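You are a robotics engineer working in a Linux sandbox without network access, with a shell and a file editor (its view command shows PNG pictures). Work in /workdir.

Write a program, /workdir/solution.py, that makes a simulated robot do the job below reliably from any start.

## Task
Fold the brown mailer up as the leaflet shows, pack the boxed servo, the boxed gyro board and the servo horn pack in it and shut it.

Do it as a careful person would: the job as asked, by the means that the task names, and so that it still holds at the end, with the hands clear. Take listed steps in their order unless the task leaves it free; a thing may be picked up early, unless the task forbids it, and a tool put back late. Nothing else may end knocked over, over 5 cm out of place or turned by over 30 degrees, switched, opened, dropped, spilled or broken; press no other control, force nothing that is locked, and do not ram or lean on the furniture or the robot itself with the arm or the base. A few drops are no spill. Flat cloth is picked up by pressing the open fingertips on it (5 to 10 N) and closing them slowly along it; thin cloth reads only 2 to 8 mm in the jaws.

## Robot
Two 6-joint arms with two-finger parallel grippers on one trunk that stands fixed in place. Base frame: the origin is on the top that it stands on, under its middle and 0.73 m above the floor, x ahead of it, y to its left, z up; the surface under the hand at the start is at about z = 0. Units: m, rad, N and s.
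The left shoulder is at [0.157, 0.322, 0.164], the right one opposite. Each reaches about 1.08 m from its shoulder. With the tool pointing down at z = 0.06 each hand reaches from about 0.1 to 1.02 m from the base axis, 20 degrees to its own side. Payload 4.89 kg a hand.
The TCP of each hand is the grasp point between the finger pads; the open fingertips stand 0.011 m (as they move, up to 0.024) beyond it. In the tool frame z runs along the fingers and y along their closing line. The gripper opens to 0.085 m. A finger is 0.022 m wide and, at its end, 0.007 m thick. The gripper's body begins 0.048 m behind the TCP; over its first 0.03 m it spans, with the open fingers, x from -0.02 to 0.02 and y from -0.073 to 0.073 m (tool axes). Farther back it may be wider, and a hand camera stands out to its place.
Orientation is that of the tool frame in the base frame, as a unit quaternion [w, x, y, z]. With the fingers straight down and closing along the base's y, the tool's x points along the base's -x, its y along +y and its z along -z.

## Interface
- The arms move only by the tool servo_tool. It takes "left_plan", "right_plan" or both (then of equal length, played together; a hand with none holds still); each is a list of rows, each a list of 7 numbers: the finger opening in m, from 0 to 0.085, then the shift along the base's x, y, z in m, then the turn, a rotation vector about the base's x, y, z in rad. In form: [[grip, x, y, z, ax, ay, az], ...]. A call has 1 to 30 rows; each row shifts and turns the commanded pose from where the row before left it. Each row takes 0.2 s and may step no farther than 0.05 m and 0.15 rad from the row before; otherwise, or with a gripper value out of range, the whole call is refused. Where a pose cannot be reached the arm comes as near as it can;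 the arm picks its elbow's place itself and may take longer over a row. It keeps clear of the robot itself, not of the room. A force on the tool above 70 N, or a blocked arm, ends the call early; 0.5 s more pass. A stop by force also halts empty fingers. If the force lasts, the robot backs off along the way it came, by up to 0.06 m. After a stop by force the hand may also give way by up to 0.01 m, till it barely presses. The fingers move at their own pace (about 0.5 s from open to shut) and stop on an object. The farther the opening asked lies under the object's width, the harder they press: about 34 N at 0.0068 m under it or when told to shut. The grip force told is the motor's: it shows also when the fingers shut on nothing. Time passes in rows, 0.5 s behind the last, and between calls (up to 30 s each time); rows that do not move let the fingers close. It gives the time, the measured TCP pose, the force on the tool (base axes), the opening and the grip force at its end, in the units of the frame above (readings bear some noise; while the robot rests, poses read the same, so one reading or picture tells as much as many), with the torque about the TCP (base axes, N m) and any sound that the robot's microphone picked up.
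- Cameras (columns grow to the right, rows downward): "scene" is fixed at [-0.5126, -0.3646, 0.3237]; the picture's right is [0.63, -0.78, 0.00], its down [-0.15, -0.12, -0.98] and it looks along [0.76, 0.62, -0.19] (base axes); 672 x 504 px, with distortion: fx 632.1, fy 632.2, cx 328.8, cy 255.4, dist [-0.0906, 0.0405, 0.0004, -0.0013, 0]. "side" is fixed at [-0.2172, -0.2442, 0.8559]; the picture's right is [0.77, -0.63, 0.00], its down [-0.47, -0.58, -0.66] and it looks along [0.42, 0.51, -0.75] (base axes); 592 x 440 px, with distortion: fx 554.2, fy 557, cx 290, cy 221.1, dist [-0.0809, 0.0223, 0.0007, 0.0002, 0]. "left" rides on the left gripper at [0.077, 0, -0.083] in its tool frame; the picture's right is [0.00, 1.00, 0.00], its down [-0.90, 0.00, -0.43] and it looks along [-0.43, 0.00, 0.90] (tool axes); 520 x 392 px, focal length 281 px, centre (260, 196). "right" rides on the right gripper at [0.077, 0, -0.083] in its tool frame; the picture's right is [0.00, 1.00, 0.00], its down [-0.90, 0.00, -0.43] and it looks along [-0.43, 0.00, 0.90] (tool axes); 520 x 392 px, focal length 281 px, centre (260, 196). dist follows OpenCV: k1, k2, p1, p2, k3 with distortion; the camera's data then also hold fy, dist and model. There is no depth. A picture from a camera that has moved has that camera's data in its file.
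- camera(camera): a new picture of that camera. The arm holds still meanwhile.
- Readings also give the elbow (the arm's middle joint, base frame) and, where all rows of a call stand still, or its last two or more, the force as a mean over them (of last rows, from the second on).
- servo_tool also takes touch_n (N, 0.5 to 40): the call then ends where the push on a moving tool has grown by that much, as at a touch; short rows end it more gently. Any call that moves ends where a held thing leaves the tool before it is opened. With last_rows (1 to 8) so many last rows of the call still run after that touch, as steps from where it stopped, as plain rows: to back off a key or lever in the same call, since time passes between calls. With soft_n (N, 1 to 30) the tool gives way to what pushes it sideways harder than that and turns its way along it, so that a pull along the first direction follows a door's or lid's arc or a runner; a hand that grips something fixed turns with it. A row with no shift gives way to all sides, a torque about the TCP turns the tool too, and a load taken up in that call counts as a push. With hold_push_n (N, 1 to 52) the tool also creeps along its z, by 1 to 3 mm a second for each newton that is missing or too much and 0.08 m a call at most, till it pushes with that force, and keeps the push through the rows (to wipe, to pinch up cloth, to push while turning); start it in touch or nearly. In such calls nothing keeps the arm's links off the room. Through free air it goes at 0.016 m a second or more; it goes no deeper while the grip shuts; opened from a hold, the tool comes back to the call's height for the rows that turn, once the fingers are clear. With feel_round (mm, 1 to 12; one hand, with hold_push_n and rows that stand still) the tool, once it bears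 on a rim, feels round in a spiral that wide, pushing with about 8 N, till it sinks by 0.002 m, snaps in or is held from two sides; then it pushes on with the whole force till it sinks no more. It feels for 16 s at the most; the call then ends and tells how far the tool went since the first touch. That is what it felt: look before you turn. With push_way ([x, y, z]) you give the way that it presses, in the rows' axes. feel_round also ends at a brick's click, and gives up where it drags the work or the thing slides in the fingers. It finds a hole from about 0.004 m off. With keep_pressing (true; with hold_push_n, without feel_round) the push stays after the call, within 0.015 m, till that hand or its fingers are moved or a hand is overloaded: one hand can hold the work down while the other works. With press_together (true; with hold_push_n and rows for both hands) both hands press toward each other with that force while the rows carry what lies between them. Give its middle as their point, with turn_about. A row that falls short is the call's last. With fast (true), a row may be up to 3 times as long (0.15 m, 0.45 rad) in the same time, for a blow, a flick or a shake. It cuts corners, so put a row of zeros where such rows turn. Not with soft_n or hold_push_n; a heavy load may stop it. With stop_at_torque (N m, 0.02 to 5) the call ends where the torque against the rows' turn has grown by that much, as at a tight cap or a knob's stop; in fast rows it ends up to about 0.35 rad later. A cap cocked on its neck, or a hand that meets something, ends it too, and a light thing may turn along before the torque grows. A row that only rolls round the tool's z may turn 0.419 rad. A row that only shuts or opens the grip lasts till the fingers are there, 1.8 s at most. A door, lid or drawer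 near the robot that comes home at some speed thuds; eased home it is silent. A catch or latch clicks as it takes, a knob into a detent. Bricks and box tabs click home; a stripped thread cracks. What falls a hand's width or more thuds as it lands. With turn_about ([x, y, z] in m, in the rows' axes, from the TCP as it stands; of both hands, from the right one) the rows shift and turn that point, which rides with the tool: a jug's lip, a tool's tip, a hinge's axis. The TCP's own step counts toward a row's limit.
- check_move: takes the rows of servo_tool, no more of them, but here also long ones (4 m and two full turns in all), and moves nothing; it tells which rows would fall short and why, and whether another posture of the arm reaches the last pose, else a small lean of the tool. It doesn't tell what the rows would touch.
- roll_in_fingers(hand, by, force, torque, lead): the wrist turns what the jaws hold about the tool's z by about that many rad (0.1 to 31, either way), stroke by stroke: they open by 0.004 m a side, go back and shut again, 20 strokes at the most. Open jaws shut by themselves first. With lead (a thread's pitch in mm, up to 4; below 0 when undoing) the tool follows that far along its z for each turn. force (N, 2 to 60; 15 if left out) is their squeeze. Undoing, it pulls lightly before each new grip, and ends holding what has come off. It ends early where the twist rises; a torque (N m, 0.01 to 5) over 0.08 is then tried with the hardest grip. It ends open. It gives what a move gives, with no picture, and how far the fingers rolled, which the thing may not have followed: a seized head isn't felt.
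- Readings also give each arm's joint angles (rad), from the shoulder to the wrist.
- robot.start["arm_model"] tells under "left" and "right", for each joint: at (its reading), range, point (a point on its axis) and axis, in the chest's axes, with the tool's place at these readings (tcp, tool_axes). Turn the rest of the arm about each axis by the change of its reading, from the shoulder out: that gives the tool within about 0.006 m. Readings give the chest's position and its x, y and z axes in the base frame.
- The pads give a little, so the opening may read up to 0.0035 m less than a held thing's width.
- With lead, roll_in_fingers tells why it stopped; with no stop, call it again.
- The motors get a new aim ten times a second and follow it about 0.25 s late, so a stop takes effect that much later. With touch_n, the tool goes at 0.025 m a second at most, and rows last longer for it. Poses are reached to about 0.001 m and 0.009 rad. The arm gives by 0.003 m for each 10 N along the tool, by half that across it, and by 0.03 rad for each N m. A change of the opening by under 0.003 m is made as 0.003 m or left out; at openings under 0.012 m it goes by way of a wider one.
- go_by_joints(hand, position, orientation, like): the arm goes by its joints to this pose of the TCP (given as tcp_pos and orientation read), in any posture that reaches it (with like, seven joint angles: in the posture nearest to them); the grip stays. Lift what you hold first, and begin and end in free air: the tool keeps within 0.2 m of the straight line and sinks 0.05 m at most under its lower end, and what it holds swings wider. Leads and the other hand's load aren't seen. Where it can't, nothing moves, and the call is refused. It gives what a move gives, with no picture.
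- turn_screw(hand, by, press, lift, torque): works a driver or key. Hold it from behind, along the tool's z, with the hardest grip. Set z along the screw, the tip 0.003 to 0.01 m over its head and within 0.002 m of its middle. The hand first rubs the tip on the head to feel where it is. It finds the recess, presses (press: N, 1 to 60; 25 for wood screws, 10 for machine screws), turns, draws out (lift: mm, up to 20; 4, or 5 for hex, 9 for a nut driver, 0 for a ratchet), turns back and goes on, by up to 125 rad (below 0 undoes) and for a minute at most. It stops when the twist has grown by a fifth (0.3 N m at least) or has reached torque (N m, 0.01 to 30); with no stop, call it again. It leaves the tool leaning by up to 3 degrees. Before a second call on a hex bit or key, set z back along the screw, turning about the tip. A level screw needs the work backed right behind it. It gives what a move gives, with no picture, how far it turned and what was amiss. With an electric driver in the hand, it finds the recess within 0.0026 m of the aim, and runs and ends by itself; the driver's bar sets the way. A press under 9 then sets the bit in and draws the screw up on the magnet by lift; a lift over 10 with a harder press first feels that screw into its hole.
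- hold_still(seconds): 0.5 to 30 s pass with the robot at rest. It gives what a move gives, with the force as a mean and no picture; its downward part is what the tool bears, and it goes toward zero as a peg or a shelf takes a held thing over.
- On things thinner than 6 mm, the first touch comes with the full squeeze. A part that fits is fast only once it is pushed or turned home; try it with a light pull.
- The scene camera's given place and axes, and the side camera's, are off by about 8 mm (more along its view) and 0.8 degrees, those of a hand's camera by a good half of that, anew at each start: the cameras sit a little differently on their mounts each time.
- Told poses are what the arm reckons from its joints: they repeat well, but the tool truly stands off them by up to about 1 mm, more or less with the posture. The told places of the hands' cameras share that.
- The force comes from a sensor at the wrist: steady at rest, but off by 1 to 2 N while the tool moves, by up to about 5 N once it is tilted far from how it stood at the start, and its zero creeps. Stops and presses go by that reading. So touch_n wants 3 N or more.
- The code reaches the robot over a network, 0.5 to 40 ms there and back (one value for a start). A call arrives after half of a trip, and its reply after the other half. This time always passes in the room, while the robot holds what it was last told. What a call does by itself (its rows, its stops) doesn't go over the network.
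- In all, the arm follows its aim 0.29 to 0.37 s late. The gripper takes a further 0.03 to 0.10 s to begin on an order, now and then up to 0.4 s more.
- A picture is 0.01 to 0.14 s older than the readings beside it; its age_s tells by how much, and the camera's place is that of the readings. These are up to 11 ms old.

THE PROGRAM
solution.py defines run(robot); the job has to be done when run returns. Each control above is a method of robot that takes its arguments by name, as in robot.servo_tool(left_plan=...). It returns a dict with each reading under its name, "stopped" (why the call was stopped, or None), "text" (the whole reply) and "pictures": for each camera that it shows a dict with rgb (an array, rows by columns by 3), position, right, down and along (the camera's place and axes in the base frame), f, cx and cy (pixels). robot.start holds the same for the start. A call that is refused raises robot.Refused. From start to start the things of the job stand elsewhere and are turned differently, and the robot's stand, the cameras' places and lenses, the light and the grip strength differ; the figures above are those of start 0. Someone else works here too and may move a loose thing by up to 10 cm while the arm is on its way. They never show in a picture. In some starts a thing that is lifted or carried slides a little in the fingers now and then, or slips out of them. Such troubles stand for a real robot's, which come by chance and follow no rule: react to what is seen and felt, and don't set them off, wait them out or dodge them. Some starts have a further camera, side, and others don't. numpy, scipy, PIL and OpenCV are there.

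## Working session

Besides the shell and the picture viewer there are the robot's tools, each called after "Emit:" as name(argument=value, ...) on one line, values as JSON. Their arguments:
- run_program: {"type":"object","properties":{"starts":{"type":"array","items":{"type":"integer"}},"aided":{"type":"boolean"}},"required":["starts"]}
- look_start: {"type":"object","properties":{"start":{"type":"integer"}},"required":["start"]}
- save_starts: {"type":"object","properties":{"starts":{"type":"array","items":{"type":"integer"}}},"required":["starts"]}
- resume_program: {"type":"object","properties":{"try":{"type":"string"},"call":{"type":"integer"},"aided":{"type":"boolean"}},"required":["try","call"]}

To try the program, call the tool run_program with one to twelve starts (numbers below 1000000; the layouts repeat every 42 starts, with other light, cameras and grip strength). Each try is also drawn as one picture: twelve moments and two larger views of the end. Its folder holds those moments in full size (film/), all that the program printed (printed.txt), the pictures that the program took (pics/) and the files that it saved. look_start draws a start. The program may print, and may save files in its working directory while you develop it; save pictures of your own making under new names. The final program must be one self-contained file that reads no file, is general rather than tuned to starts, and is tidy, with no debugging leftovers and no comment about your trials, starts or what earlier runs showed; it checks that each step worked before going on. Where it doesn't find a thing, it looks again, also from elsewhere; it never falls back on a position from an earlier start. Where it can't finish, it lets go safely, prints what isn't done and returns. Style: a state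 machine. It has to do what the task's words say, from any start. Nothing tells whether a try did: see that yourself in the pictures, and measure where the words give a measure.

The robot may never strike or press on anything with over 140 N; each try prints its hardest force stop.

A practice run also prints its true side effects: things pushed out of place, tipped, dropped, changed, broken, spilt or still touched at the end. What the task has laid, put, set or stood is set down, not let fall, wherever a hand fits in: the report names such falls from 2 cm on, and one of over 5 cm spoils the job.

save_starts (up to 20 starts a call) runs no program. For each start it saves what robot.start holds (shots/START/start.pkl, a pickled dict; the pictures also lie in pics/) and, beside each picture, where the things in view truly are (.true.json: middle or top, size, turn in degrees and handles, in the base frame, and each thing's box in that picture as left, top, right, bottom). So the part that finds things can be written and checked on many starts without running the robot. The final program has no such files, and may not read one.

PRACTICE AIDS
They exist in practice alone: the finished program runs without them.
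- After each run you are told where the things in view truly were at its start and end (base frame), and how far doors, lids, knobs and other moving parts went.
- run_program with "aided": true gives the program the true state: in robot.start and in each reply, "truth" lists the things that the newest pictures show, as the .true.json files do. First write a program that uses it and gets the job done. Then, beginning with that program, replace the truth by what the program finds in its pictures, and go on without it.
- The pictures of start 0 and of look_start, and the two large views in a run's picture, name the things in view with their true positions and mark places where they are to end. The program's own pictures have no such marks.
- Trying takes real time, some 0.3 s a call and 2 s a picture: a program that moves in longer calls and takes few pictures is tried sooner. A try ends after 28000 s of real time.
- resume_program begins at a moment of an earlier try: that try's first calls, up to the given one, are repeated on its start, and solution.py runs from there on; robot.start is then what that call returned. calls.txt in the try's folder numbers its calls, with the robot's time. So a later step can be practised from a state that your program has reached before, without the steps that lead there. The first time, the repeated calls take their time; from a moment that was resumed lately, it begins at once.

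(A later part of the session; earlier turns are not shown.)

```bash
cd /workdir && cat parts/p3_strokes.py parts/p4_fit.py
```

```text
# ---------------------------------------------------------------- strokes, in the mailer's own frame

WALKING_GAP = 0.05
FINGER_WIDTH, FINGER_THICK = 0.022, 0.007
PINCH_OPEN = 0.03
FRONT_TOP = 160
GRIP_HEIGHT = 6.0


class Stroke:
    """A way for one hand: named parts, each a list of (pose, opening, folds reached there)."""

    def __init__(self, folds, touches, **notes):
        self.folds, self.touches, self.notes = folds, touches, notes
        self.parts = {}

    def add(self, part, pose, opening=0.0, folds=None):
        self.parts.setdefault(part, []).append((pose, opening, {**self.folds, **(folds or {})}))

    def come(self, pose, opening, *offsets):
        """The approach: from the first offset (mm) through the others to the pose."""
        for offset in (*offsets, (0, 0, 0)):
            self.add("come", (pose[0] + np.multiply(offset, MM), pose[1]), opening)

    def leave(self, key, *offsets):
        pose, opening, folds = key
        for offset in offsets:
            self.add("leave", (pose[0] + np.multiply(offset, MM), pose[1]), opening, folds)

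    @cached_property
    def samples(self):
        """Keys that lie about 3 cm apart, with the ends of all parts."""
        kept = []
        for keys in self.parts.values():
            for key in keys:
                far = not kept or np.linalg.norm(key[0][0] - kept[-1][0][0]) + 0.15 * np.linalg.norm(
                    turn_between(key[0][1], kept[-1][0][1])) > 0.03
                if far or key is keys[-1]:
                    kept.append(key)
        return kept


def tool(camera_side, lean=0.0, toward=0.0, sx=1, sy=1):
    """Tool axes from degrees, mirrored in X or Y where sx or sy is negative."""
    return np.diag([sx, sy, 1]) @ tool_axes(camera_side * DEG, lean * DEG, toward * DEG) @ np.diag([1, sx * sy, 1])


def between(first, last, share):
    return np.add(first, share * np.subtract(last, first))


def steps(first, last, step):
    return np.linspace(first, last, int(abs(last - first) / step) + 2)


def touch_pose(folds, panel, flat, axes, opening=0.0, off=0.0):
    """The pose in which the fingertips' nearest corner or edge lies on a panel's outer face."""
    frame, shift = panel_frames(folds)[panel]
    into = frame[:, 2]
    sizes = np.array([FINGER_WIDTH / 2, FINGER_THICK + opening / 2])
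    corner = axes[:, :2] @ (sizes * np.clip(into @ axes[:, :2] / 0.15, -1, 1))
    return tip_pose((frame @ [*flat, -off] + shift) * MM - corner, axes, opening)


def edge_pose(contact, inward, upright, finger, engaged, pitch, roll=0.0, yaw=0.0):
    """The pose in which one finger's side bears on a card's edge, some mm above its tip."""
    along = np.cross(UP, inward)
    tilt = turn(UP * yaw * DEG) @ turn(inward * roll * DEG) @ turn(-along * pitch * DEG)
    offset = finger * (WALKING_GAP + FINGER_THICK) / 2 * along + FINGER_WIDTH / 2 * inward + engaged * MM * UP
    return tip_pose(contact - tilt @ offset, tilt @ upright, WALKING_GAP)


# The two fingers take turns to bear on the edge and lift it, while the free one reaches lower:
# (finger, mm of it below the edge, height of the edge, pitch, roll, yaw), and the rows to get there.
WALK = [((1, 3, 3, 0, 0, -3), 0), ((1, 3, 11.5, 0, 8, -3), 4), ((1, 3, 11.5, 0, 8, 0), 2), ((-1, 11, 11.5, 0, 8, 0), 0),
        ((-1, 11, 11.5, 0, 8, 3), 2), ((-1, 11, 20, 0, -8, 3), 6), ((-1, 11, 20, 0, -8, 0), 2), ((1, 19, 20, 0, -8, 0), 0),
        ((1, 19, 20, 0, -8, -3), 2), ((1, 19, 21, 0, 0, -3), 3), ((1, 19, 21, 0, 0, 0), 2), ((1, 19, 30, 25, 0, 0), 6)]


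def raising(folds, panel, touches, reach, top, camera, pitch, aside=0.0, radii=None):
    """Lifts a flat panel by the edge that lies reach mm from its crease and folds it to an angle."""
    _, crease, way, _ = PANELS[panel]
    outward = np.array([*way, 0.0])
    along = np.cross(UP, -outward)
    hinge = np.array([*crease, 0.0]) + aside * along
    bearing = np.arctan2(way[1], way[0])
    upright = tool_axes(bearing + camera * DEG)
    stroke = Stroke(folds, touches, inward=-outward)

    def on_edge(finger, engaged, high, *tilts):
        spot = hinge + np.sqrt(reach ** 2 - (high - CARD) ** 2) * outward + high * UP
        return edge_pose(spot * MM + finger * (WALKING_GAP + FINGER_THICK) / 2 * along, -outward, upright,
                         finger, engaged, *tilts)

    first = on_edge(*WALK[0][0])
    stroke.add("felt", first, WALKING_GAP)
    stroke.parts = {"come": [], **stroke.parts}
    stroke.come((first[0] + (9 * outward + 8 * UP) * MM, first[1]), WALKING_GAP, 70 * UP)
    for (before, _), (after, rows) in zip(WALK, WALK[1:]):
        for row in range(rows):
            stroke.add("walk", on_edge(*between(before, after, (row + 1) / rows)), WALKING_GAP)
    for angle in steps(np.arcsin(27 / reach) / DEG, top, 5)[1:]:
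        lean = np.interp(angle, [35, 65], [25, pitch])
        if angle + lean < 90:
            pose = on_edge(0, 19, CARD + (reach - 1.5) * np.sin(angle * DEG), lean)
        else:
            radius = np.interp(angle, *radii) if radii else reach - 17
            pose = touch_pose({**folds, panel: angle}, panel, (hinge + radius * outward)[:2],
                              turn(-along * lean * DEG) @ upright, WALKING_GAP)
        stroke.add("fold", pose, WALKING_GAP, {panel: angle})
    for key in stroke.parts["fold"][-2::-1]:
        if key[2][panel] > sprung_back(top) - 8:
            stroke.add("back", *key)
    last = stroke.parts["back"][-1]
    stroke.leave((last[0], last[1], {panel: sprung_back(top)}), 15 * outward, 20 * outward + 60 * UP)
    return stroke


def sprung_back(angle):
    """The angle at which a crease rests after it was held at this one."""
    return 0.64 * angle - 7


def front_strokes(folds):
    touches = ("front", "left front ear", "right front ear")
    return [raising(folds, "front", touches, -FRONT_EDGE - WALL_Y, FRONT_TOP, camera, pitch)
            for pitch in (0, 25) for camera in (0, 180)]


def back_strokes(folds):
    radii = ([90, 125], [211, 108])
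    return [raising(folds, "back", ("lid", "flap"), FLAP_EDGE - WALL_Y, 151, camera, pitch, radii=radii)
            for pitch in (25, 5) for camera in (0, 180)]


def lift_strokes(folds, side):
    touches = (side + " inner", side + " top", side + " outer")
    return [raising(folds, side + " outer", touches, SIDE_EDGE - SIDE_X, 80, camera, pitch)
            for pitch in (10,) for camera in (0, 180)]


def sweeping(folds, panel, flat, top, axes_at, come, leave):
    """Pushes an upright panel round its crease with the shut fingertips."""
    stroke = Stroke(folds, (panel,))
    start = folds.get(panel, 0.0)
    stroke.come(touch_pose(folds, panel, flat, axes_at(start / top), off=9), 0.0, *come)
    for angle in steps(start, top, 8):
        stroke.add("fold", touch_pose({**folds, panel: angle}, panel, flat, axes_at(angle / top)), 0.0, {panel: angle})
    for key in stroke.parts["fold"][-2::-1]:
        if key[2][panel] > sprung_back(top) - 10:
            stroke.add("back", *key)
    last = stroke.parts["back"][-1]
    stroke.leave((last[0], 0.0, {panel: sprung_back(top)}), *leave)
    return stroke


def back_ear_strokes(folds, side):
    s = SIDES[side]
    wall = turn([(folds["back"] - 90) * DEG, 0, 0])
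    styles = [((315, 45, 5), (250, 30, -60)), ((270, 55, -10), (270, 30, -60)), ((270, 55, -10), (245, 45, -35)),
              ((0, 45, 5), (-65, 30, -60)), ((90, 55, 5), (50, 45, -35))]
    return [sweeping(folds, side + " back ear", (s * 128, WALL_Y + 13), 162,
                     lambda share: wall @ tool(*between(first, last, share), s),
                     [(s * 60, 0, 25), (s * 30, 0, 0)], [(s * 20, -5, 5), (s * 50, -10, 50)])
            for first, last in styles]


def front_ear_strokes(folds, side):
    s = SIDES[side]
    styles = [((270, 15, -30), (270, 15, 20)), ((315, 15, -40), (300, 15, 10)), ((240, 15, -40), (240, 15, 10))]
    return [sweeping(folds, side + " front ear", (s * 126, -WALL_Y - 18), 160,
                     lambda share: tool(*between(first, last, share), s),
                     [(s * 10, -5, 70), (0, -5, 0)], [(s * 10, 0, 5), (s * 20, 0, 70)])
            for first, last in styles]


def upright_strokes(folds, side):
    """Pushes the back wall forward, by the root of a wing, till its ears stand on the base."""
    s = SIDES[side]
    wing = side + " wing"
    strokes = []
    for camera, lean, toward in ((270, 25, 20), (315, 25, 20), (0, 25, 20), (90, 25, 20), (180, 35, 20), (45, 25, 20)):
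        axes = tool(camera, lean, toward, s)
        stroke = Stroke(folds, (wing,))

        def pose_at(back, lid=0.0, off=0.0):
            return touch_pose({**folds, "back": back, "lid": lid}, wing, (s * 104, LID_Y + 68), axes, off=off)

        stroke.come(pose_at(72), 0.0, (s * 40, 0, 70))
        for back, lid in ((80, 0), (86, 0), (91, 0), (91, 6)):
            stroke.add("fold", pose_at(back, lid), 0.0, {"back": back, "lid": lid})
        for back in (91, 88, 85, 82):
            stroke.add("back", pose_at(back), 0.0, {"back": max(back, 87)})
        stroke.leave(stroke.parts["back"][-1], (s * 40, 0, 70))
        strokes.append(stroke)
    return strokes


def roll_strokes(folds, side):
    """One finger rolls the inner wall over the ears while the other backs the outer wall."""
    s = SIDES[side]
    names = [f"{side} {name}" for name in ("outer", "top", "inner")]
    strokes = []
    for camera, lean in ((270, 8), (270, 22)):
        axes = tool(camera, lean, 270)
        stroke = Stroke(folds, (*names, side + " front ear", side + " back ear"))

        def spot_at(angles, radius):
            return on_panel({**folds, **dict(zip(names, angles))}, names[2], (s * (INNER_X + radius), -4, 0))

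        def key_at(angles, radius, opening=WALKING_GAP, finger_edge=FINGER_THICK, deeper=0.0):
            spot = spot_at(angles, radius) - deeper * UP
            if sum(angles) < 90:
                spot[0] = spot_at(angles, SIDE_EDGE - INNER_X)[0]
            pose = tip_pose(spot * MM + [s * (opening / 2 + finger_edge), 0, 0], axes, opening)
            return pose, opening, {**folds, **dict(zip(names, angles))}

        start = [folds.get(name, 0.0) for name in names]
        first = key_at(start, 42)[0]
        stroke.come((first[0] + [s * 0.015, 0, -0.004], axes), WALKING_GAP, (s * 10, 0, 70))
        for share in steps(0, 1, 0.2)[1:]:
            stroke.add("fold", *key_at(between(start, (88, 8, 8), share), 42))
        for top, inner, radius in ((20, 10, 40), (32, 12, 36), (45, 12, 32), (58, 12, 30), (70, 12, 30), (80, 14, 32)):
            stroke.add("fold", *key_at((90, top, inner), radius))
        for inner, radius in ((14, 36), (28, 39), (40, 44), (52, 48), (61, 50), (69, 50), (76, 49), (83, 48), (88, 48)):
            opening = (SIDE_X + 2 - s * spot_at((90, 90, inner), radius)[0]) * MM
            stroke.add("shut", *key_at((90, 90, inner), radius, opening, 0.0))
        last = stroke.parts["shut"][-1]
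        stroke.leave((last[0], PINCH_OPEN, last[2]), -90 * axes[:, 2])
        strokes.append(stroke)
    return strokes


def wing_strokes(folds, side):
    """One finger folds a wing over while the other backs the lid."""
    s = SIDES[side]
    wing = side + " wing"
    strokes = []
    for camera, lean in ((0, 50), (0, 62), (180, 68)):
        axes = tool(camera, lean, 0, s)
        corner = FINGER_WIDTH / 2 * np.array([s * np.cos(lean * DEG), 0, -np.sin(lean * DEG)])
        stroke = Stroke(folds, (wing, "lid"))
        lid_back = on_panel(folds, "lid", (0, LID_Y + 60, 0))[1]

        def key_at(angle, off=0.0):
            depth = np.interp(angle, [90, 150], [43, 37])
            spot = on_panel({**folds, wing: angle}, wing, (s * (WING_X + depth), LID_Y + 62, -off))
            opening = WALKING_GAP if angle < 90 else min(WALKING_GAP, (lid_back - spot[1]) * MM)
            behind = opening / 2 + FINGER_THICK * np.clip((95 - angle) / 10, 0, 1)
            return tip_pose(spot * MM + corner + [0, behind, 0], axes, opening), opening, {wing: angle}

        stroke.come(key_at(0, 12)[0], WALKING_GAP, (s * 45, 0, 45))
        for angle in steps(0, 152, 8):
            stroke.add("fold", *key_at(angle))
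        for angle in (135, 120, 105, 90, 78):
            stroke.add("back", *key_at(angle))
        last = stroke.parts["back"][-1]
        stroke.leave((last[0], last[1], {wing: 90}), (s * 15, 0, 5), (s * 50, 0, 50))
        strokes.append(stroke)
    return strokes


def flap_strokes(folds):
    """Takes the upright flap loosely between the fingers and bends it forward."""
    strokes = []
    for camera, x in ((0, 0), (180, 0), (0, 25), (180, -25)):
        stroke = Stroke(folds, ("lid", "flap"))

        def key_at(flap, opening=0.004):
            bent = {"lid": 90 - folds["back"] - flap / 9, "flap": flap}
            axes = turn([(flap - flap / 9) * DEG, 0, 0]) @ tool(camera)
            return tip_pose(on_panel({**folds, **bent}, "flap", (x, FLAP_Y + 12, CARD / 2)) * MM, axes, opening), opening, bent

        stroke.come(key_at(0, PINCH_OPEN)[0], PINCH_OPEN, 75 * UP)
        for flap in steps(0, 80, 6):
            stroke.add("fold", *key_at(flap))
        for flap in (65, 50, 40):
            stroke.add("back", *key_at(flap))
        last = key_at(40, PINCH_OPEN)
        stroke.leave(last, (0, 0, 0), -65 * last[0][1][:, 2])
        strokes.append(stroke)
    return strokes


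# The lid's fold, the flap's fold and the forward lean of the hand that brings them there.
TUCK = [(0, 42, -10), (3, 55, -8), (8, 66, -4), (14, 76, 0), (22, 86, 5), (31, 95, 10), (40, 104, 16), (47, 111, 21),
        (53, 114, 25), (58, 114, 27), (62, 113, 28)]


def lid_strokes(folds):
    """Bends the flap under while the lid comes down, puts it in behind the front wall and presses the lid home."""
    strokes = []
    for camera, x in ((0, 0), (180, 0), (0, 25), (180, -25)):
        stroke = Stroke(folds, ("lid", "flap"))

        def key_at(lid, flap, lean, off=0.0):
            bent = {"lid": lid + 90 - folds["back"], "flap": flap}
            radius = 45 - FINGER_THICK * np.clip((lid + flap - 90 - lean) / 9, -1, 1)
            axes = turn([lean * DEG, 0, 0]) @ tool(camera)
            return touch_pose({**folds, **bent}, "flap", (x, FLAP_Y + radius), axes, off=off), 0.0, bent

        stroke.come(key_at(*TUCK[0], off=14)[0], 0.0, (0, 10, 40))
        for angles in TUCK:
            stroke.add("fold", *key_at(*angles))
        last = stroke.parts["fold"][-1]
        for offset in ((0, -6, 1), (0, -14, 6), (0, -20, 55)):
            stroke.add("back", (last[0][0] + np.multiply(offset, MM), last[0][1]), 0.0, last[2])
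        for lid, off in ((67, 15), (67, 0), (73, 0), (79, 0), (84, 0), (88, 0)):
            bent = {"lid": lid, "flap": 180 - lid}
            stroke.add("shut", touch_pose({**folds, **bent}, "lid", (x, FLAP_Y - 18), tool(camera), off=off), 0.0, bent)
        stroke.leave(stroke.parts["shut"][-1], 70 * UP)
        strokes.append(stroke)
    return strokes


def packing_strokes(folds, width, x, end):
    """Sets a part down in the mailer at x, with its length along Y, and pushes it along to end."""
    strokes = []
    for lean in (8, 0):
        axes = tool(270, lean, 270)
        stroke = Stroke(folds, (), lean=lean)
        stroke.come(tip_pose(np.array([x, -4, CARD + GRIP_HEIGHT]) * MM, axes, width), width, (0, -5, 95), (0, 0, 12))
        stroke.leave((stroke.parts["come"][-1][0], width + 0.005, folds), (0, 0, 0), (0, 0, 25), (0, -5, 85))
        if end != x:
            behind = np.sign(x - end) * (width / 2 + FINGER_THICK) / MM
            for place, high in ((x + 1.25 * behind, 45), (x + 1.25 * behind, 9), (end + behind, 9), (x + behind, 9), (x + behind, 95)):
                stroke.add("push", tip_pose(np.array([place, 0, high]) * MM, axes))
        strokes.append(stroke)
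    return strokes


def pressing(folds, spot, touches, axes, opening=0.0):
    """Holds the mailer down with the fingertips."""
    stroke = Stroke(folds, touches, kind="press")
    pose = tip_pose(np.multiply(spot, MM), axes, opening)
    stroke.come((pose[0] + 0.012 * UP, axes), opening, -80 * axes[:, 2])
    stroke.add("hold", (pose[0] + 0.002 * UP, axes), opening)
    return stroke


def pinching(folds, x, lean, camera):
    """Holds the mailer by its front wall."""
    stroke = Stroke(folds, ("front",), kind="pinch")
    axes = tool(camera, lean, 0)
    pose = tip_pose(np.array([x, -WALL_Y, 36]) * MM, axes, CARD * MM)
    stroke.come(pose, PINCH_OPEN, -70 * axes[:, 2])
    stroke.add("hold", pose, CARD * MM)
    return stroke


def base_holds(folds):
    return [pressing(folds, (x, 35, CARD), ("base",), tool(toward + camera, lean, toward))
            for lean in (20, 35) for x in (0, 45, -45) for toward in (90, 45, 135) for camera in (0, 90, 270, 180)]


def side_holds(folds):
    return [pressing(folds, (s * 148, -22, CARD), (side + " outer",), tool(toward + camera, lean, toward, s))
            for lean in (30, 42) for side, s in SIDES.items() for toward in (20, -20, 50) for camera in (0, 90, 270)]


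def front_holds(folds, side):
    """Holds that leave this side free."""
    s = SIDES[side]
    return [pinching(folds, -s * x, -s * lean, camera)
            for x, lean in ((50, 15), (45, 28), (55, 0)) for camera in (90 + 90 * s, 90 - 90 * s)]


def top_holds(folds, side):
    """Holds on the top of a finished side wall."""
    s = SIDES[side]
    touches = (side + " top", side + " inner", side + " outer")
    return [pressing(folds, (s * 99, y, 65), touches, tool(0, 20, 0, s), 0.045) for y in (-10, 10)]


# ---------------------------------------------------------------- fitting strokes to the arms

AMPLE_ROOM = 0.016


def upstanding(cloud):
    return np.vstack([cloud[cloud[:, 2] > 0.008], FAR_AWAY])


@lru_cache(maxsize=1000)
def card_tree(folds, without):
    return cKDTree(upstanding(Mailer((0, 0), 0, folds).cloud(without)))


def card_room(mailer, folds, shape, without=()):
    """The room between balls and the panels that stand up."""
    placed = np.column_stack([mailer.local(shape[:, :3]) * MM, shape[:, 3]])
    return clearance(card_tree(tuple((name, round(angle)) for name, angle in folds.items()), without), placed)


def bodies_along(hand, stroke, mailer, things, least):
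    """The arm's smallest room along a stroke and its (body, folds) there, or no bodies if that is under least."""
    chain = []
    for pose, opening, folds in stroke.samples:
        joints = solve_joints(hand, mailer.place(pose))
        if joints is None or (chain and np.abs(joints - chain[-1][0]).max() > 0.9):
            return -1.0, []
        chain.append((joints, opening, folds))
    room, bodies = AMPLE_ROOM, []
    for joints, opening, folds in chain:
        body = Body(hand, joints, opening)
        room = min(room, *body.gaps().values(), clearance(things, body.whole) - 0.012,
                   card_room(mailer, folds, body.links) - 0.012)
        if room < least:
            return -1.0, []
        bodies.append((body, folds))
    return room, bodies


def shared_room(mailer, hold, holder, worker, least):
    """The smallest room of a holding arm while the other one goes through its bodies."""
    room = AMPLE_ROOM
    for neighbour, folds in worker[len(worker) // 2:] + worker[:len(worker) // 2]:
        room = min(room, *holder.gaps_to(neighbour).values(), card_room(mailer, folds, holder.links) - 0.012,
                   card_room(mailer, folds, holder.hand, hold.touches) + 0.008)
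        if room < least:
            return -1.0
    return room


Fit = namedtuple("Fit", "room hand stroke hold")


def best_fit(mailer, strokes, holds, things, least=0.002, hands=HANDS):
    """The hand, stroke and hold with the most room at this place of the mailer, or None; earlier ones win a tie."""
    best = None
    for hand in hands:
        holders = {}
        for stroke in strokes:
            own, worker = bodies_along(hand, stroke, mailer, things, least)
            if worker and not holds:
                best, least = Fit(own, hand, stroke, None), own + 0.002
            for hold in holds if worker else ():
                if hold not in holders:
                    holders[hold] = bodies_along(other(hand), hold, mailer, things, least)
                room, bodies = holders[hold]
                if min(room, own) >= least:
                    room = min(room, own, shared_room(mailer, hold, bodies[-1][0], worker, least))
                    if room >= least:
                        best, least = Fit(room, hand, stroke, hold), room + 0.002
            if least > AMPLE_ROOM:
                return best
    return best
```

```bash
cd /workdir && cat parts/p5_pictures.py parts/p6_room.py parts/p7_find.py
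```

```text
# ---------------------------------------------------------------- pictures

SIGHT_LINE = unit([-0.24, 0, 0.97])
FIELD_OF_VIEW = np.array([0.88, 0.66])
CARD_WARMTH = 0.48
MOUNT_SPREAD = np.array([0.003, 0.003, 0.004, 0.006, 0.006, 0.006])


def camera_pose(pose):
    return pose[0] + pose[1] @ CAMERA_PLACE, pose[1] @ CAMERA_AXES


def unblocked(eye, points, shapes):
    """Which points can be seen from the eye past all the balls."""
    centres = (shapes[:, :3] - eye).astype(np.float32)
    apart = np.linalg.norm(centres, axis=1) > shapes[:, 3] + 0.025
    centres, radii = centres[apart], shapes[apart, 3] + 0.003
    far = np.linalg.norm(points - eye, axis=1, keepdims=True).astype(np.float32)
    toward = ((points - eye) / far).astype(np.float32) @ centres.T
    along = np.clip(toward, 0, far)
    return np.all(along * (along - 2 * toward) > (radii ** 2 - (centres ** 2).sum(1)).astype(np.float32), axis=1)


def in_view(camera, points, shapes):
    seen = (points - camera[0]) @ camera[1]
    return np.all(np.abs(seen[:, :2]) < FIELD_OF_VIEW * seen[:, 2:], axis=1) & unblocked(camera[0], points, shapes)


def view_poses(target, distance, slants):
    """TCP poses that aim the hand's camera at a target, from each (tilt, bearing) in degrees."""
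    for tilt, bearing in slants:
        back = np.cos(tilt * DEG) * UP + np.sin(tilt * DEG) * heading(bearing * DEG)
        for side in range(0, 360, 20):
            upright = tool_axes(side * DEG)
            axis = np.cross(upright @ SIGHT_LINE, -back)
            axes = turn(axis / np.sinc(np.arcsin(np.linalg.norm(axis)) / np.pi)) @ upright
            yield target + distance * back - axes @ CAMERA_PLACE, axes


class Picture:
    """A hand camera's picture, with the parts that the robot itself hides."""

    def __init__(self, hand, data, shapes):
        self.hand = hand
        self.rgb = np.asarray(data["rgb"])
        self.told = np.array(data["position"]), np.column_stack([data["right"], data["down"], data["along"]])
        self.focal, self.middle = data["f"], np.array([data["cx"], data["cy"]]) - 0.5
        self.mount(np.zeros(6))
        self.shade = np.log(cv2.GaussianBlur(self.rgb.astype(np.float32), (0, 0), 0.7) + 6)
        rows, columns = self.rgb.shape[:2]
        self.pixels = np.dstack(np.meshgrid(np.arange(columns), np.arange(rows))).astype(np.float32)
        coarse = self.eye + 2 * self.rays(self.pixels[2::4, 2::4])
        clear = unblocked(self.eye, coarse.reshape(-1, 3), shapes).reshape(coarse.shape[:2]).astype(np.uint8)
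        self.clear = cv2.erode(cv2.resize(clear, (columns, rows), interpolation=cv2.INTER_NEAREST), np.ones((9, 9)))

    def mount(self, error):
        """Sets how far the camera sits off its told place and axes."""
        self.eye, self.axes = self.told[0] + self.told[1] @ error[:3], self.told[1] @ turn(error[3:])

    def balance(self, grey):
        """Sets how warm and how green each pixel is beside the table's grey."""
        red, green, blue = np.moveaxis(self.shade - grey, 2, 0)
        self.warm, self.green = np.float32(red - blue), np.float32(green - (red + blue) / 2)
        self.card = self.warm / CARD_WARMTH

    def project(self, points):
        seen = (np.asarray(points) - self.eye) @ self.axes
        return np.where(seen[..., 2:] > 0.02, self.middle + self.focal * seen[..., :2] / seen[..., 2:], -999.0)

    def rays(self, pixels):
        flat = (np.asarray(pixels, float) - self.middle) / self.focal
        return np.concatenate([flat, np.ones_like(flat[..., :1])], -1) @ self.axes.T

    def ground(self, pixels, height=0.0):
        rays = self.rays(pixels)
        return self.eye + rays * (height - self.eye[2]) / np.minimum(rays[..., 2:], -1e-3)

    def shows(self, pixels):
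        return sample(self.clear, pixels, cv2.INTER_NEAREST) > 0


def sample(image, pixels, way=cv2.INTER_LINEAR):
    """The image's values at an array of pixels; zero beyond its rim."""
    pixels = np.asarray(pixels, np.float32)
    rows = pixels.reshape(-1, pixels.shape[-2] if pixels.ndim > 2 else 1, 2)
    values = cv2.remap(image, rows, None, way, borderMode=cv2.BORDER_CONSTANT)
    return values.reshape(pixels.shape[:-1] + image.shape[2:])


# ---------------------------------------------------------------- the table and what stands on it

FLOOR_WARMTH = 0.14
TABLE_BACK = -0.05
GRAIN = 0.02


def table_grey(pictures):
    """The table's colour in these pictures of one camera: the least warm of the common colours before the robot."""
    shades = []
    for picture in pictures:
        spots = picture.ground(picture.pixels[::4, ::4])
        near = (np.abs(spots[..., 0] - 0.18) < 0.16) & (np.abs(spots[..., 1]) < 0.48) & (picture.clear[::4, ::4] > 0)
        shades.append(picture.shade[::4, ::4][near])
    shades = np.vstack(shades)
    shades -= shades.mean(1, keepdims=True)
    warmth = shades[:, 0] - shades[:, 2]
    return np.median(shades[np.abs(warmth - np.percentile(warmth, 15)) < 0.12], axis=0)


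def table_bounds(pictures, mailer):
    """The corners of the table top, within the arms' room: it ends where the warmer floor shows."""
    xs, ys = (np.arange(low, high, 0.005) for low, high in zip(ROOM_LOW, ROOM_HIGH))
    grid = np.dstack([*np.meshgrid(xs, ys, indexing="ij"), np.zeros((len(xs), len(ys)))])
    floor, seen = np.zeros(grid.shape[:2]), np.zeros(grid.shape[:2])
    for picture in pictures:
        pixels = picture.project(grid)
        shown = picture.shows(pixels) & (sample(cv2.dilate(silhouette(picture, mailer), np.ones((9, 9))), pixels) == 0)
        floor += shown * (sample(cv2.GaussianBlur(picture.warm, (0, 0), 1), pixels) > FLOOR_WARMTH)
        seen += shown

    def ends(places, floor, seen, middle):
        gone = (seen.sum(1) > 15) & (floor.sum(1) > 0.6 * seen.sum(1))
        return max([places[0], *places[gone & (places < -middle)]]), min([places[-1], *places[gone & (places > middle)]])

    back, front = ends(xs - 0.12, floor[:, np.abs(ys) < 0.45], seen[:, np.abs(ys) < 0.45], 0.15)
    rows = (xs > 0.05) & (xs < min(front + 0.1, 0.35))
    right, left = ends(ys, floor[rows].T, seen[rows].T, 0.45)
    return np.array([max(back + 0.12, TABLE_BACK), right]), np.array([front + 0.12, left])


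def texture(picture):
    grey = picture.shade.mean(2)
    return grey - cv2.GaussianBlur(grey, (0, 0), 2.5)


def standing_points(first, second):
    """Points on things that stand up from the table, from two pictures taken a little apart."""
    here, there = texture(first), texture(second)
    corners = np.float32([[100, 100], [400, 100], [400, 300], [100, 300]])

    def mean(image):
        return cv2.blur(image, (11, 11))

    def likeness(height):
        warp = cv2.getPerspectiveTransform(np.float32(second.project(first.ground(corners, height))), corners)
        moved, clear = (cv2.warpPerspective(image, warp, here.shape[::-1]) for image in (there, second.clear))
        both = cv2.erode(first.clear * clear, np.ones((11, 11)))
        return both * mean(here * moved) / np.sqrt((mean(here ** 2) + GRAIN ** 2) * (mean(moved ** 2) + GRAIN ** 2))

    heights = first.eye[2] * (1 - 1 / np.arange(0.92, 2.3, 0.025))
    scores = np.array([likeness(height) for height in heights])
    best, top = scores.argmax(0), scores.max(0)
    rival = np.where(np.abs(np.arange(len(heights))[:, None, None] - best) > 3, scores, 0).max(0)
    standing = (top > 0.7) & (top > rival + 0.15) & (heights[best] > 0.035) & (best < len(heights) - 1)
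    return first.ground(first.pixels[standing], heights[best[standing], None])


def obstacle_cloud(points):
    """Thins the points out, drops strays, and carries each down to the table; low ones get a skirt."""
    cells, counts = np.unique(np.round(points / 0.015), axis=0, return_counts=True)
    cells = cells[counts >= 8] * 0.015
    if len(cells):
        cells = cells[cKDTree(cells).query_ball_point(cells, 0.04, return_length=True) >= 8]
    columns = [cells * [1, 1, share] for share in np.linspace(0, 1, 14)]
    skirts = [cells[cells[:, 2] < 0.05] * [1, 1, 0] + 0.022 * heading(angle) for angle in np.arange(8) * np.pi / 4]
    return np.unique(np.round(np.vstack(columns + skirts + [FAR_AWAY]) / 0.0075), axis=0) * 0.0075


# ---------------------------------------------------------------- the boxed parts

# Each part's size, and its range of hues in degrees (warm is 0, green 90).
PARTS = {
    "servo horn pack": ((0.050, 0.036, 0.017), (33, 66)),
    "boxed gyro board": ((0.054, 0.038, 0.017), (70, 135)),
    "boxed servo": ((0.058, 0.042, 0.020), (150, 220)),
}
BOX_CORNERS = np.array([(x, y, z) for x in (-0.5, 0, 0.5) for y in (-0.5, 0, 0.5) for z in (0.0, 1.0)])
BEARINGS = np.array([heading(angle)[:2] for angle in np.arange(24) * np.pi / 12])


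class Part:
    """Where a boxed part lies: the middle of its underside and the heading of its length."""

    def __init__(self, name, centre, yaw):
        self.name, self.centre, self.yaw = name, np.array(centre, float), float(yaw)
        self.size = np.array(PARTS[name][0])

    def cloud(self):
        return self.centre + (BOX_CORNERS * self.size) @ turn(self.yaw * UP).T


def find_parts(picture, name, floor=0.0):
    """Every patch of this part's colour that has its shape, as (misfit in metres, part)."""
    size, (first_hue, last_hue) = PARTS[name]
    strength, hue = cv2.cartToPolar(picture.warm, 3 * picture.green, angleInDegrees=True)
    strength *= (hue > first_hue) & (hue < last_hue) & (picture.shade.max(2) > np.log(20))
    count, labels = cv2.connectedComponents(np.uint8(strength > 0.17))
    scale = picture.focal / (picture.eye[2] - floor)
    areas = np.bincount(labels[strength > 0.45], minlength=count) / scale ** 2
    found = []
    for label in np.flatnonzero((areas > 0.0002) & (areas < 0.008)):
        pixels = picture.pixels[labels == label]
        if not picture.shows(pixels[:, None] + 2 * BEARINGS[::6]).all():
            continue
        extent = (pixels @ BEARINGS.T).max(0)

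        def misses(values):
            corners = picture.project(Part(name, (*values[:2], floor), values[2]).cloud())
            return np.append((corners @ BEARINGS.T).max(0) + values[3] - extent, 2 * values[3])

        middle = picture.ground(pixels.mean(0), floor + size[2])
        fit = min((least_squares(misses, [*middle[:2], yaw, 0.0], x_scale=[0.01, 0.01, 0.3, 3]) for yaw in (0, 0.8, 1.6, 2.4)),
                  key=lambda result: result.cost)
        far = np.linalg.norm(middle - picture.eye)
        found.append((np.sqrt(np.mean(fit.fun ** 2)) * far / picture.focal, Part(name, (*fit.x[:2], floor), fit.x[2])))
    return found


# ---------------------------------------------------------------- finding the mailer

def rim_of(outline, step):
    """Points along a flat outline, and the outline's direction at each."""
    corners = np.array(outline, float)
    points, ways = [], []
    for a, b in zip(corners, np.roll(corners, -1, 0)):
        count = max(1, round(np.linalg.norm(b - a) / step))
        points.append(a + (np.arange(count)[:, None] + 0.5) / count * (b - a))
        ways.append(np.tile(unit(b - a), (count, 1)))
    return np.vstack(points), np.vstack(ways)


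PANEL_RIMS = {name: rim_of(panel[3], 5.0) for name, panel in PANELS.items()}


def lifted(flat, height):
    return np.column_stack([flat, np.full(len(flat), height)])


def rim_points(folds, names=PANELS):
    """The rims of the folded panels: points of the outer face, of the inner face, and directions."""
    frames = panel_frames(folds)
    return [np.vstack([lifted(PANEL_RIMS[name][part], height) @ frames[name][0].T + share * frames[name][1]
                       for name in names])
            for part, height, share in ((0, 0.0, 1), (0, CARD, 1), (1, 0.0, 0))]


def silhouette(picture, mailer):
    mask = np.zeros(picture.clear.shape, np.uint8)
    for name, (axes, shift) in panel_frames(mailer.folds).items():
        corners = np.vstack([lifted(PANELS[name][3], height) for height in (0.0, CARD)]) @ axes.T + shift
        pixels = picture.project(mailer.world(corners))
        if pixels.min() > -998:
            cv2.fillConvexPoly(mask, cv2.convexHull(np.int32(pixels * 16)), 1, shift=4)
    return mask


def normals_in(picture, points, ways):
    pixels = picture.project(points)
    along = picture.project(points + ways * MM) - pixels
    length = np.linalg.norm(along, axis=-1, keepdims=True)
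    return pixels, along[..., ::-1] * [1, -1] / np.maximum(length, 1e-6), length[..., 0]


def outline_in(picture, mailer):
    """Rim points that border on the background here: their places on the mailer, pixels and outward normals."""
    outer, inner, ways = rim_points(mailer.folds)
    pixels, normals, length = normals_in(picture, mailer.world(outer), ways @ mailer.axes.T)
    others = picture.project(mailer.world(inner))
    covered = silhouette(picture, mailer)
    found = []
    for outward in (normals, -normals):
        farther = (((others - pixels) * outward).sum(1) > 0)[:, None]
        at = np.where(farther, others, pixels)
        probes = at[:, None] + outward[:, None] * np.array([2, 4, 7])[:, None]
        free = np.all((sample(covered, probes, cv2.INTER_NEAREST) == 0) & picture.shows(probes), axis=1)
        free &= picture.shows(at - 6 * outward) & (length > 0.4 * np.median(length))
        found.append(np.hstack([np.where(farther, inner, outer), at, outward])[free])
    return np.hsplit(np.vstack(found), [3, 5])


def match_outline(picture, mailer, reach):
    """Where the card's colour ends near the expected outline: places on the mailer, pixels, normals, and how many were sought."""
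    places, pixels, normals = outline_in(picture, mailer)
    if not len(places):
        return places, pixels, normals, 0
    offsets = np.arange(-reach - 3, reach + 3.1, 0.5)
    profiles = sample(picture.card, pixels[:, None] + normals[:, None] * offsets[:, None])
    drops = cv2.blur(profiles[:, :-4] - profiles[:, 4:], (3, 1))
    best = (drops - 0.004 * np.abs(offsets[2:-2]))[:, 3:-3].argmax(1) + 3
    window = best[:, None] + np.arange(-3, 4)
    weights = np.maximum(np.take_along_axis(drops, window, 1), 1e-4) ** 2
    shifts = (weights * offsets[2:-2][window]).sum(1) / weights.sum(1)
    found = pixels + normals * shifts[:, None]
    inside, outside = (sample(picture.card, found + normals * away) for away in (-3, 3))
    good = (inside > 0.5) & (inside - outside > 0.35) & picture.shows(found + 3 * normals)
    return places[good], found[good], normals[good], len(places)


def fit_outline(pictures, mailer, reaches=(9, 4, 2.5), mounts=None):
    """Slides the mailer onto its outline in the pictures; with mounts, finds the cameras' errors as well.

    Returns the mailer and the share of its visible outline that agrees."""
    def moved(values):
        if mounts is not None:
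            mounts.update(zip(HANDS, values[3:].reshape(2, 6) * MOUNT_SPREAD))
            for picture in pictures:
                picture.mount(mounts[picture.hand])
        return Mailer(mailer.centre[:2] + values[:2] * 0.01, mailer.yaw + values[2] * 0.06, mailer.folds)

    def misses(values):
        trial = moved(values)
        return np.concatenate([((picture.project(trial.world(places)) - pixels) * normals).sum(1)
                               for picture, (places, pixels, normals, _) in zip(pictures, matches)])

    values = np.zeros(3) if mounts is None else np.concatenate([np.zeros(3)] + [mounts[h] / MOUNT_SPREAD for h in HANDS])
    firmness = np.array([0.3] * 3 + [3.0] * (len(values) - 3))
    for reach in reaches:
        matches = [match_outline(picture, moved(values), reach) for picture in pictures]
        for _ in range(3):
            weights = 1 / np.sqrt(1 + (misses(values) / (0.3 * reach)) ** 2)
            values = least_squares(lambda v: np.concatenate([weights * misses(v), firmness * v]), values, method="lm").x
    agreeing = (np.abs(misses(values)) < 1.5).sum()
    return moved(values), agreeing / max(60, sum(match[3] for match in matches))


def search_mailer(pictures, mailer, spread, turns):
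    """The place within spread, and the turn among these, at which the mailer covers the most card colour."""
    body = mailer.local(mailer.cloud())[::9]
    hull = np.vstack([PANEL_RIMS[name][0] for name in PANELS])[::5]
    around = lifted(np.vstack([hull + 16 * heading(angle)[:2] for angle in np.arange(6) * np.pi / 3]), 0.0)
    around = around[cKDTree(mailer.local(mailer.cloud())[:, :2]).query(around[:, :2])[0] > 14][::2]
    shifts = lifted(np.dstack(np.meshgrid(*[np.arange(-spread, spread + 0.001, 0.01)] * 2)).reshape(-1, 2), 0.0)
    votes = [cv2.GaussianBlur((np.clip(2 * picture.card, 0.5, 1.5) * 2 - 2) * picture.clear, (0, 0), 2) for picture in pictures]
    best = (-np.inf, None)
    for angle in turns:
        trial = Mailer(mailer.centre, mailer.yaw + angle * DEG, mailer.folds)
        scores = sum(sign * sample(vote, picture.project(trial.world(points) + shifts[:, None])).mean(1)
                     for picture, vote in zip(pictures, votes) for points, sign in ((body, 1), (around, -0.5)))
        if scores.max() > best[0]:
            best = scores.max(), Mailer(trial.centre + shifts[scores.argmax()], trial.yaw, trial.folds)
    return best[1]
```

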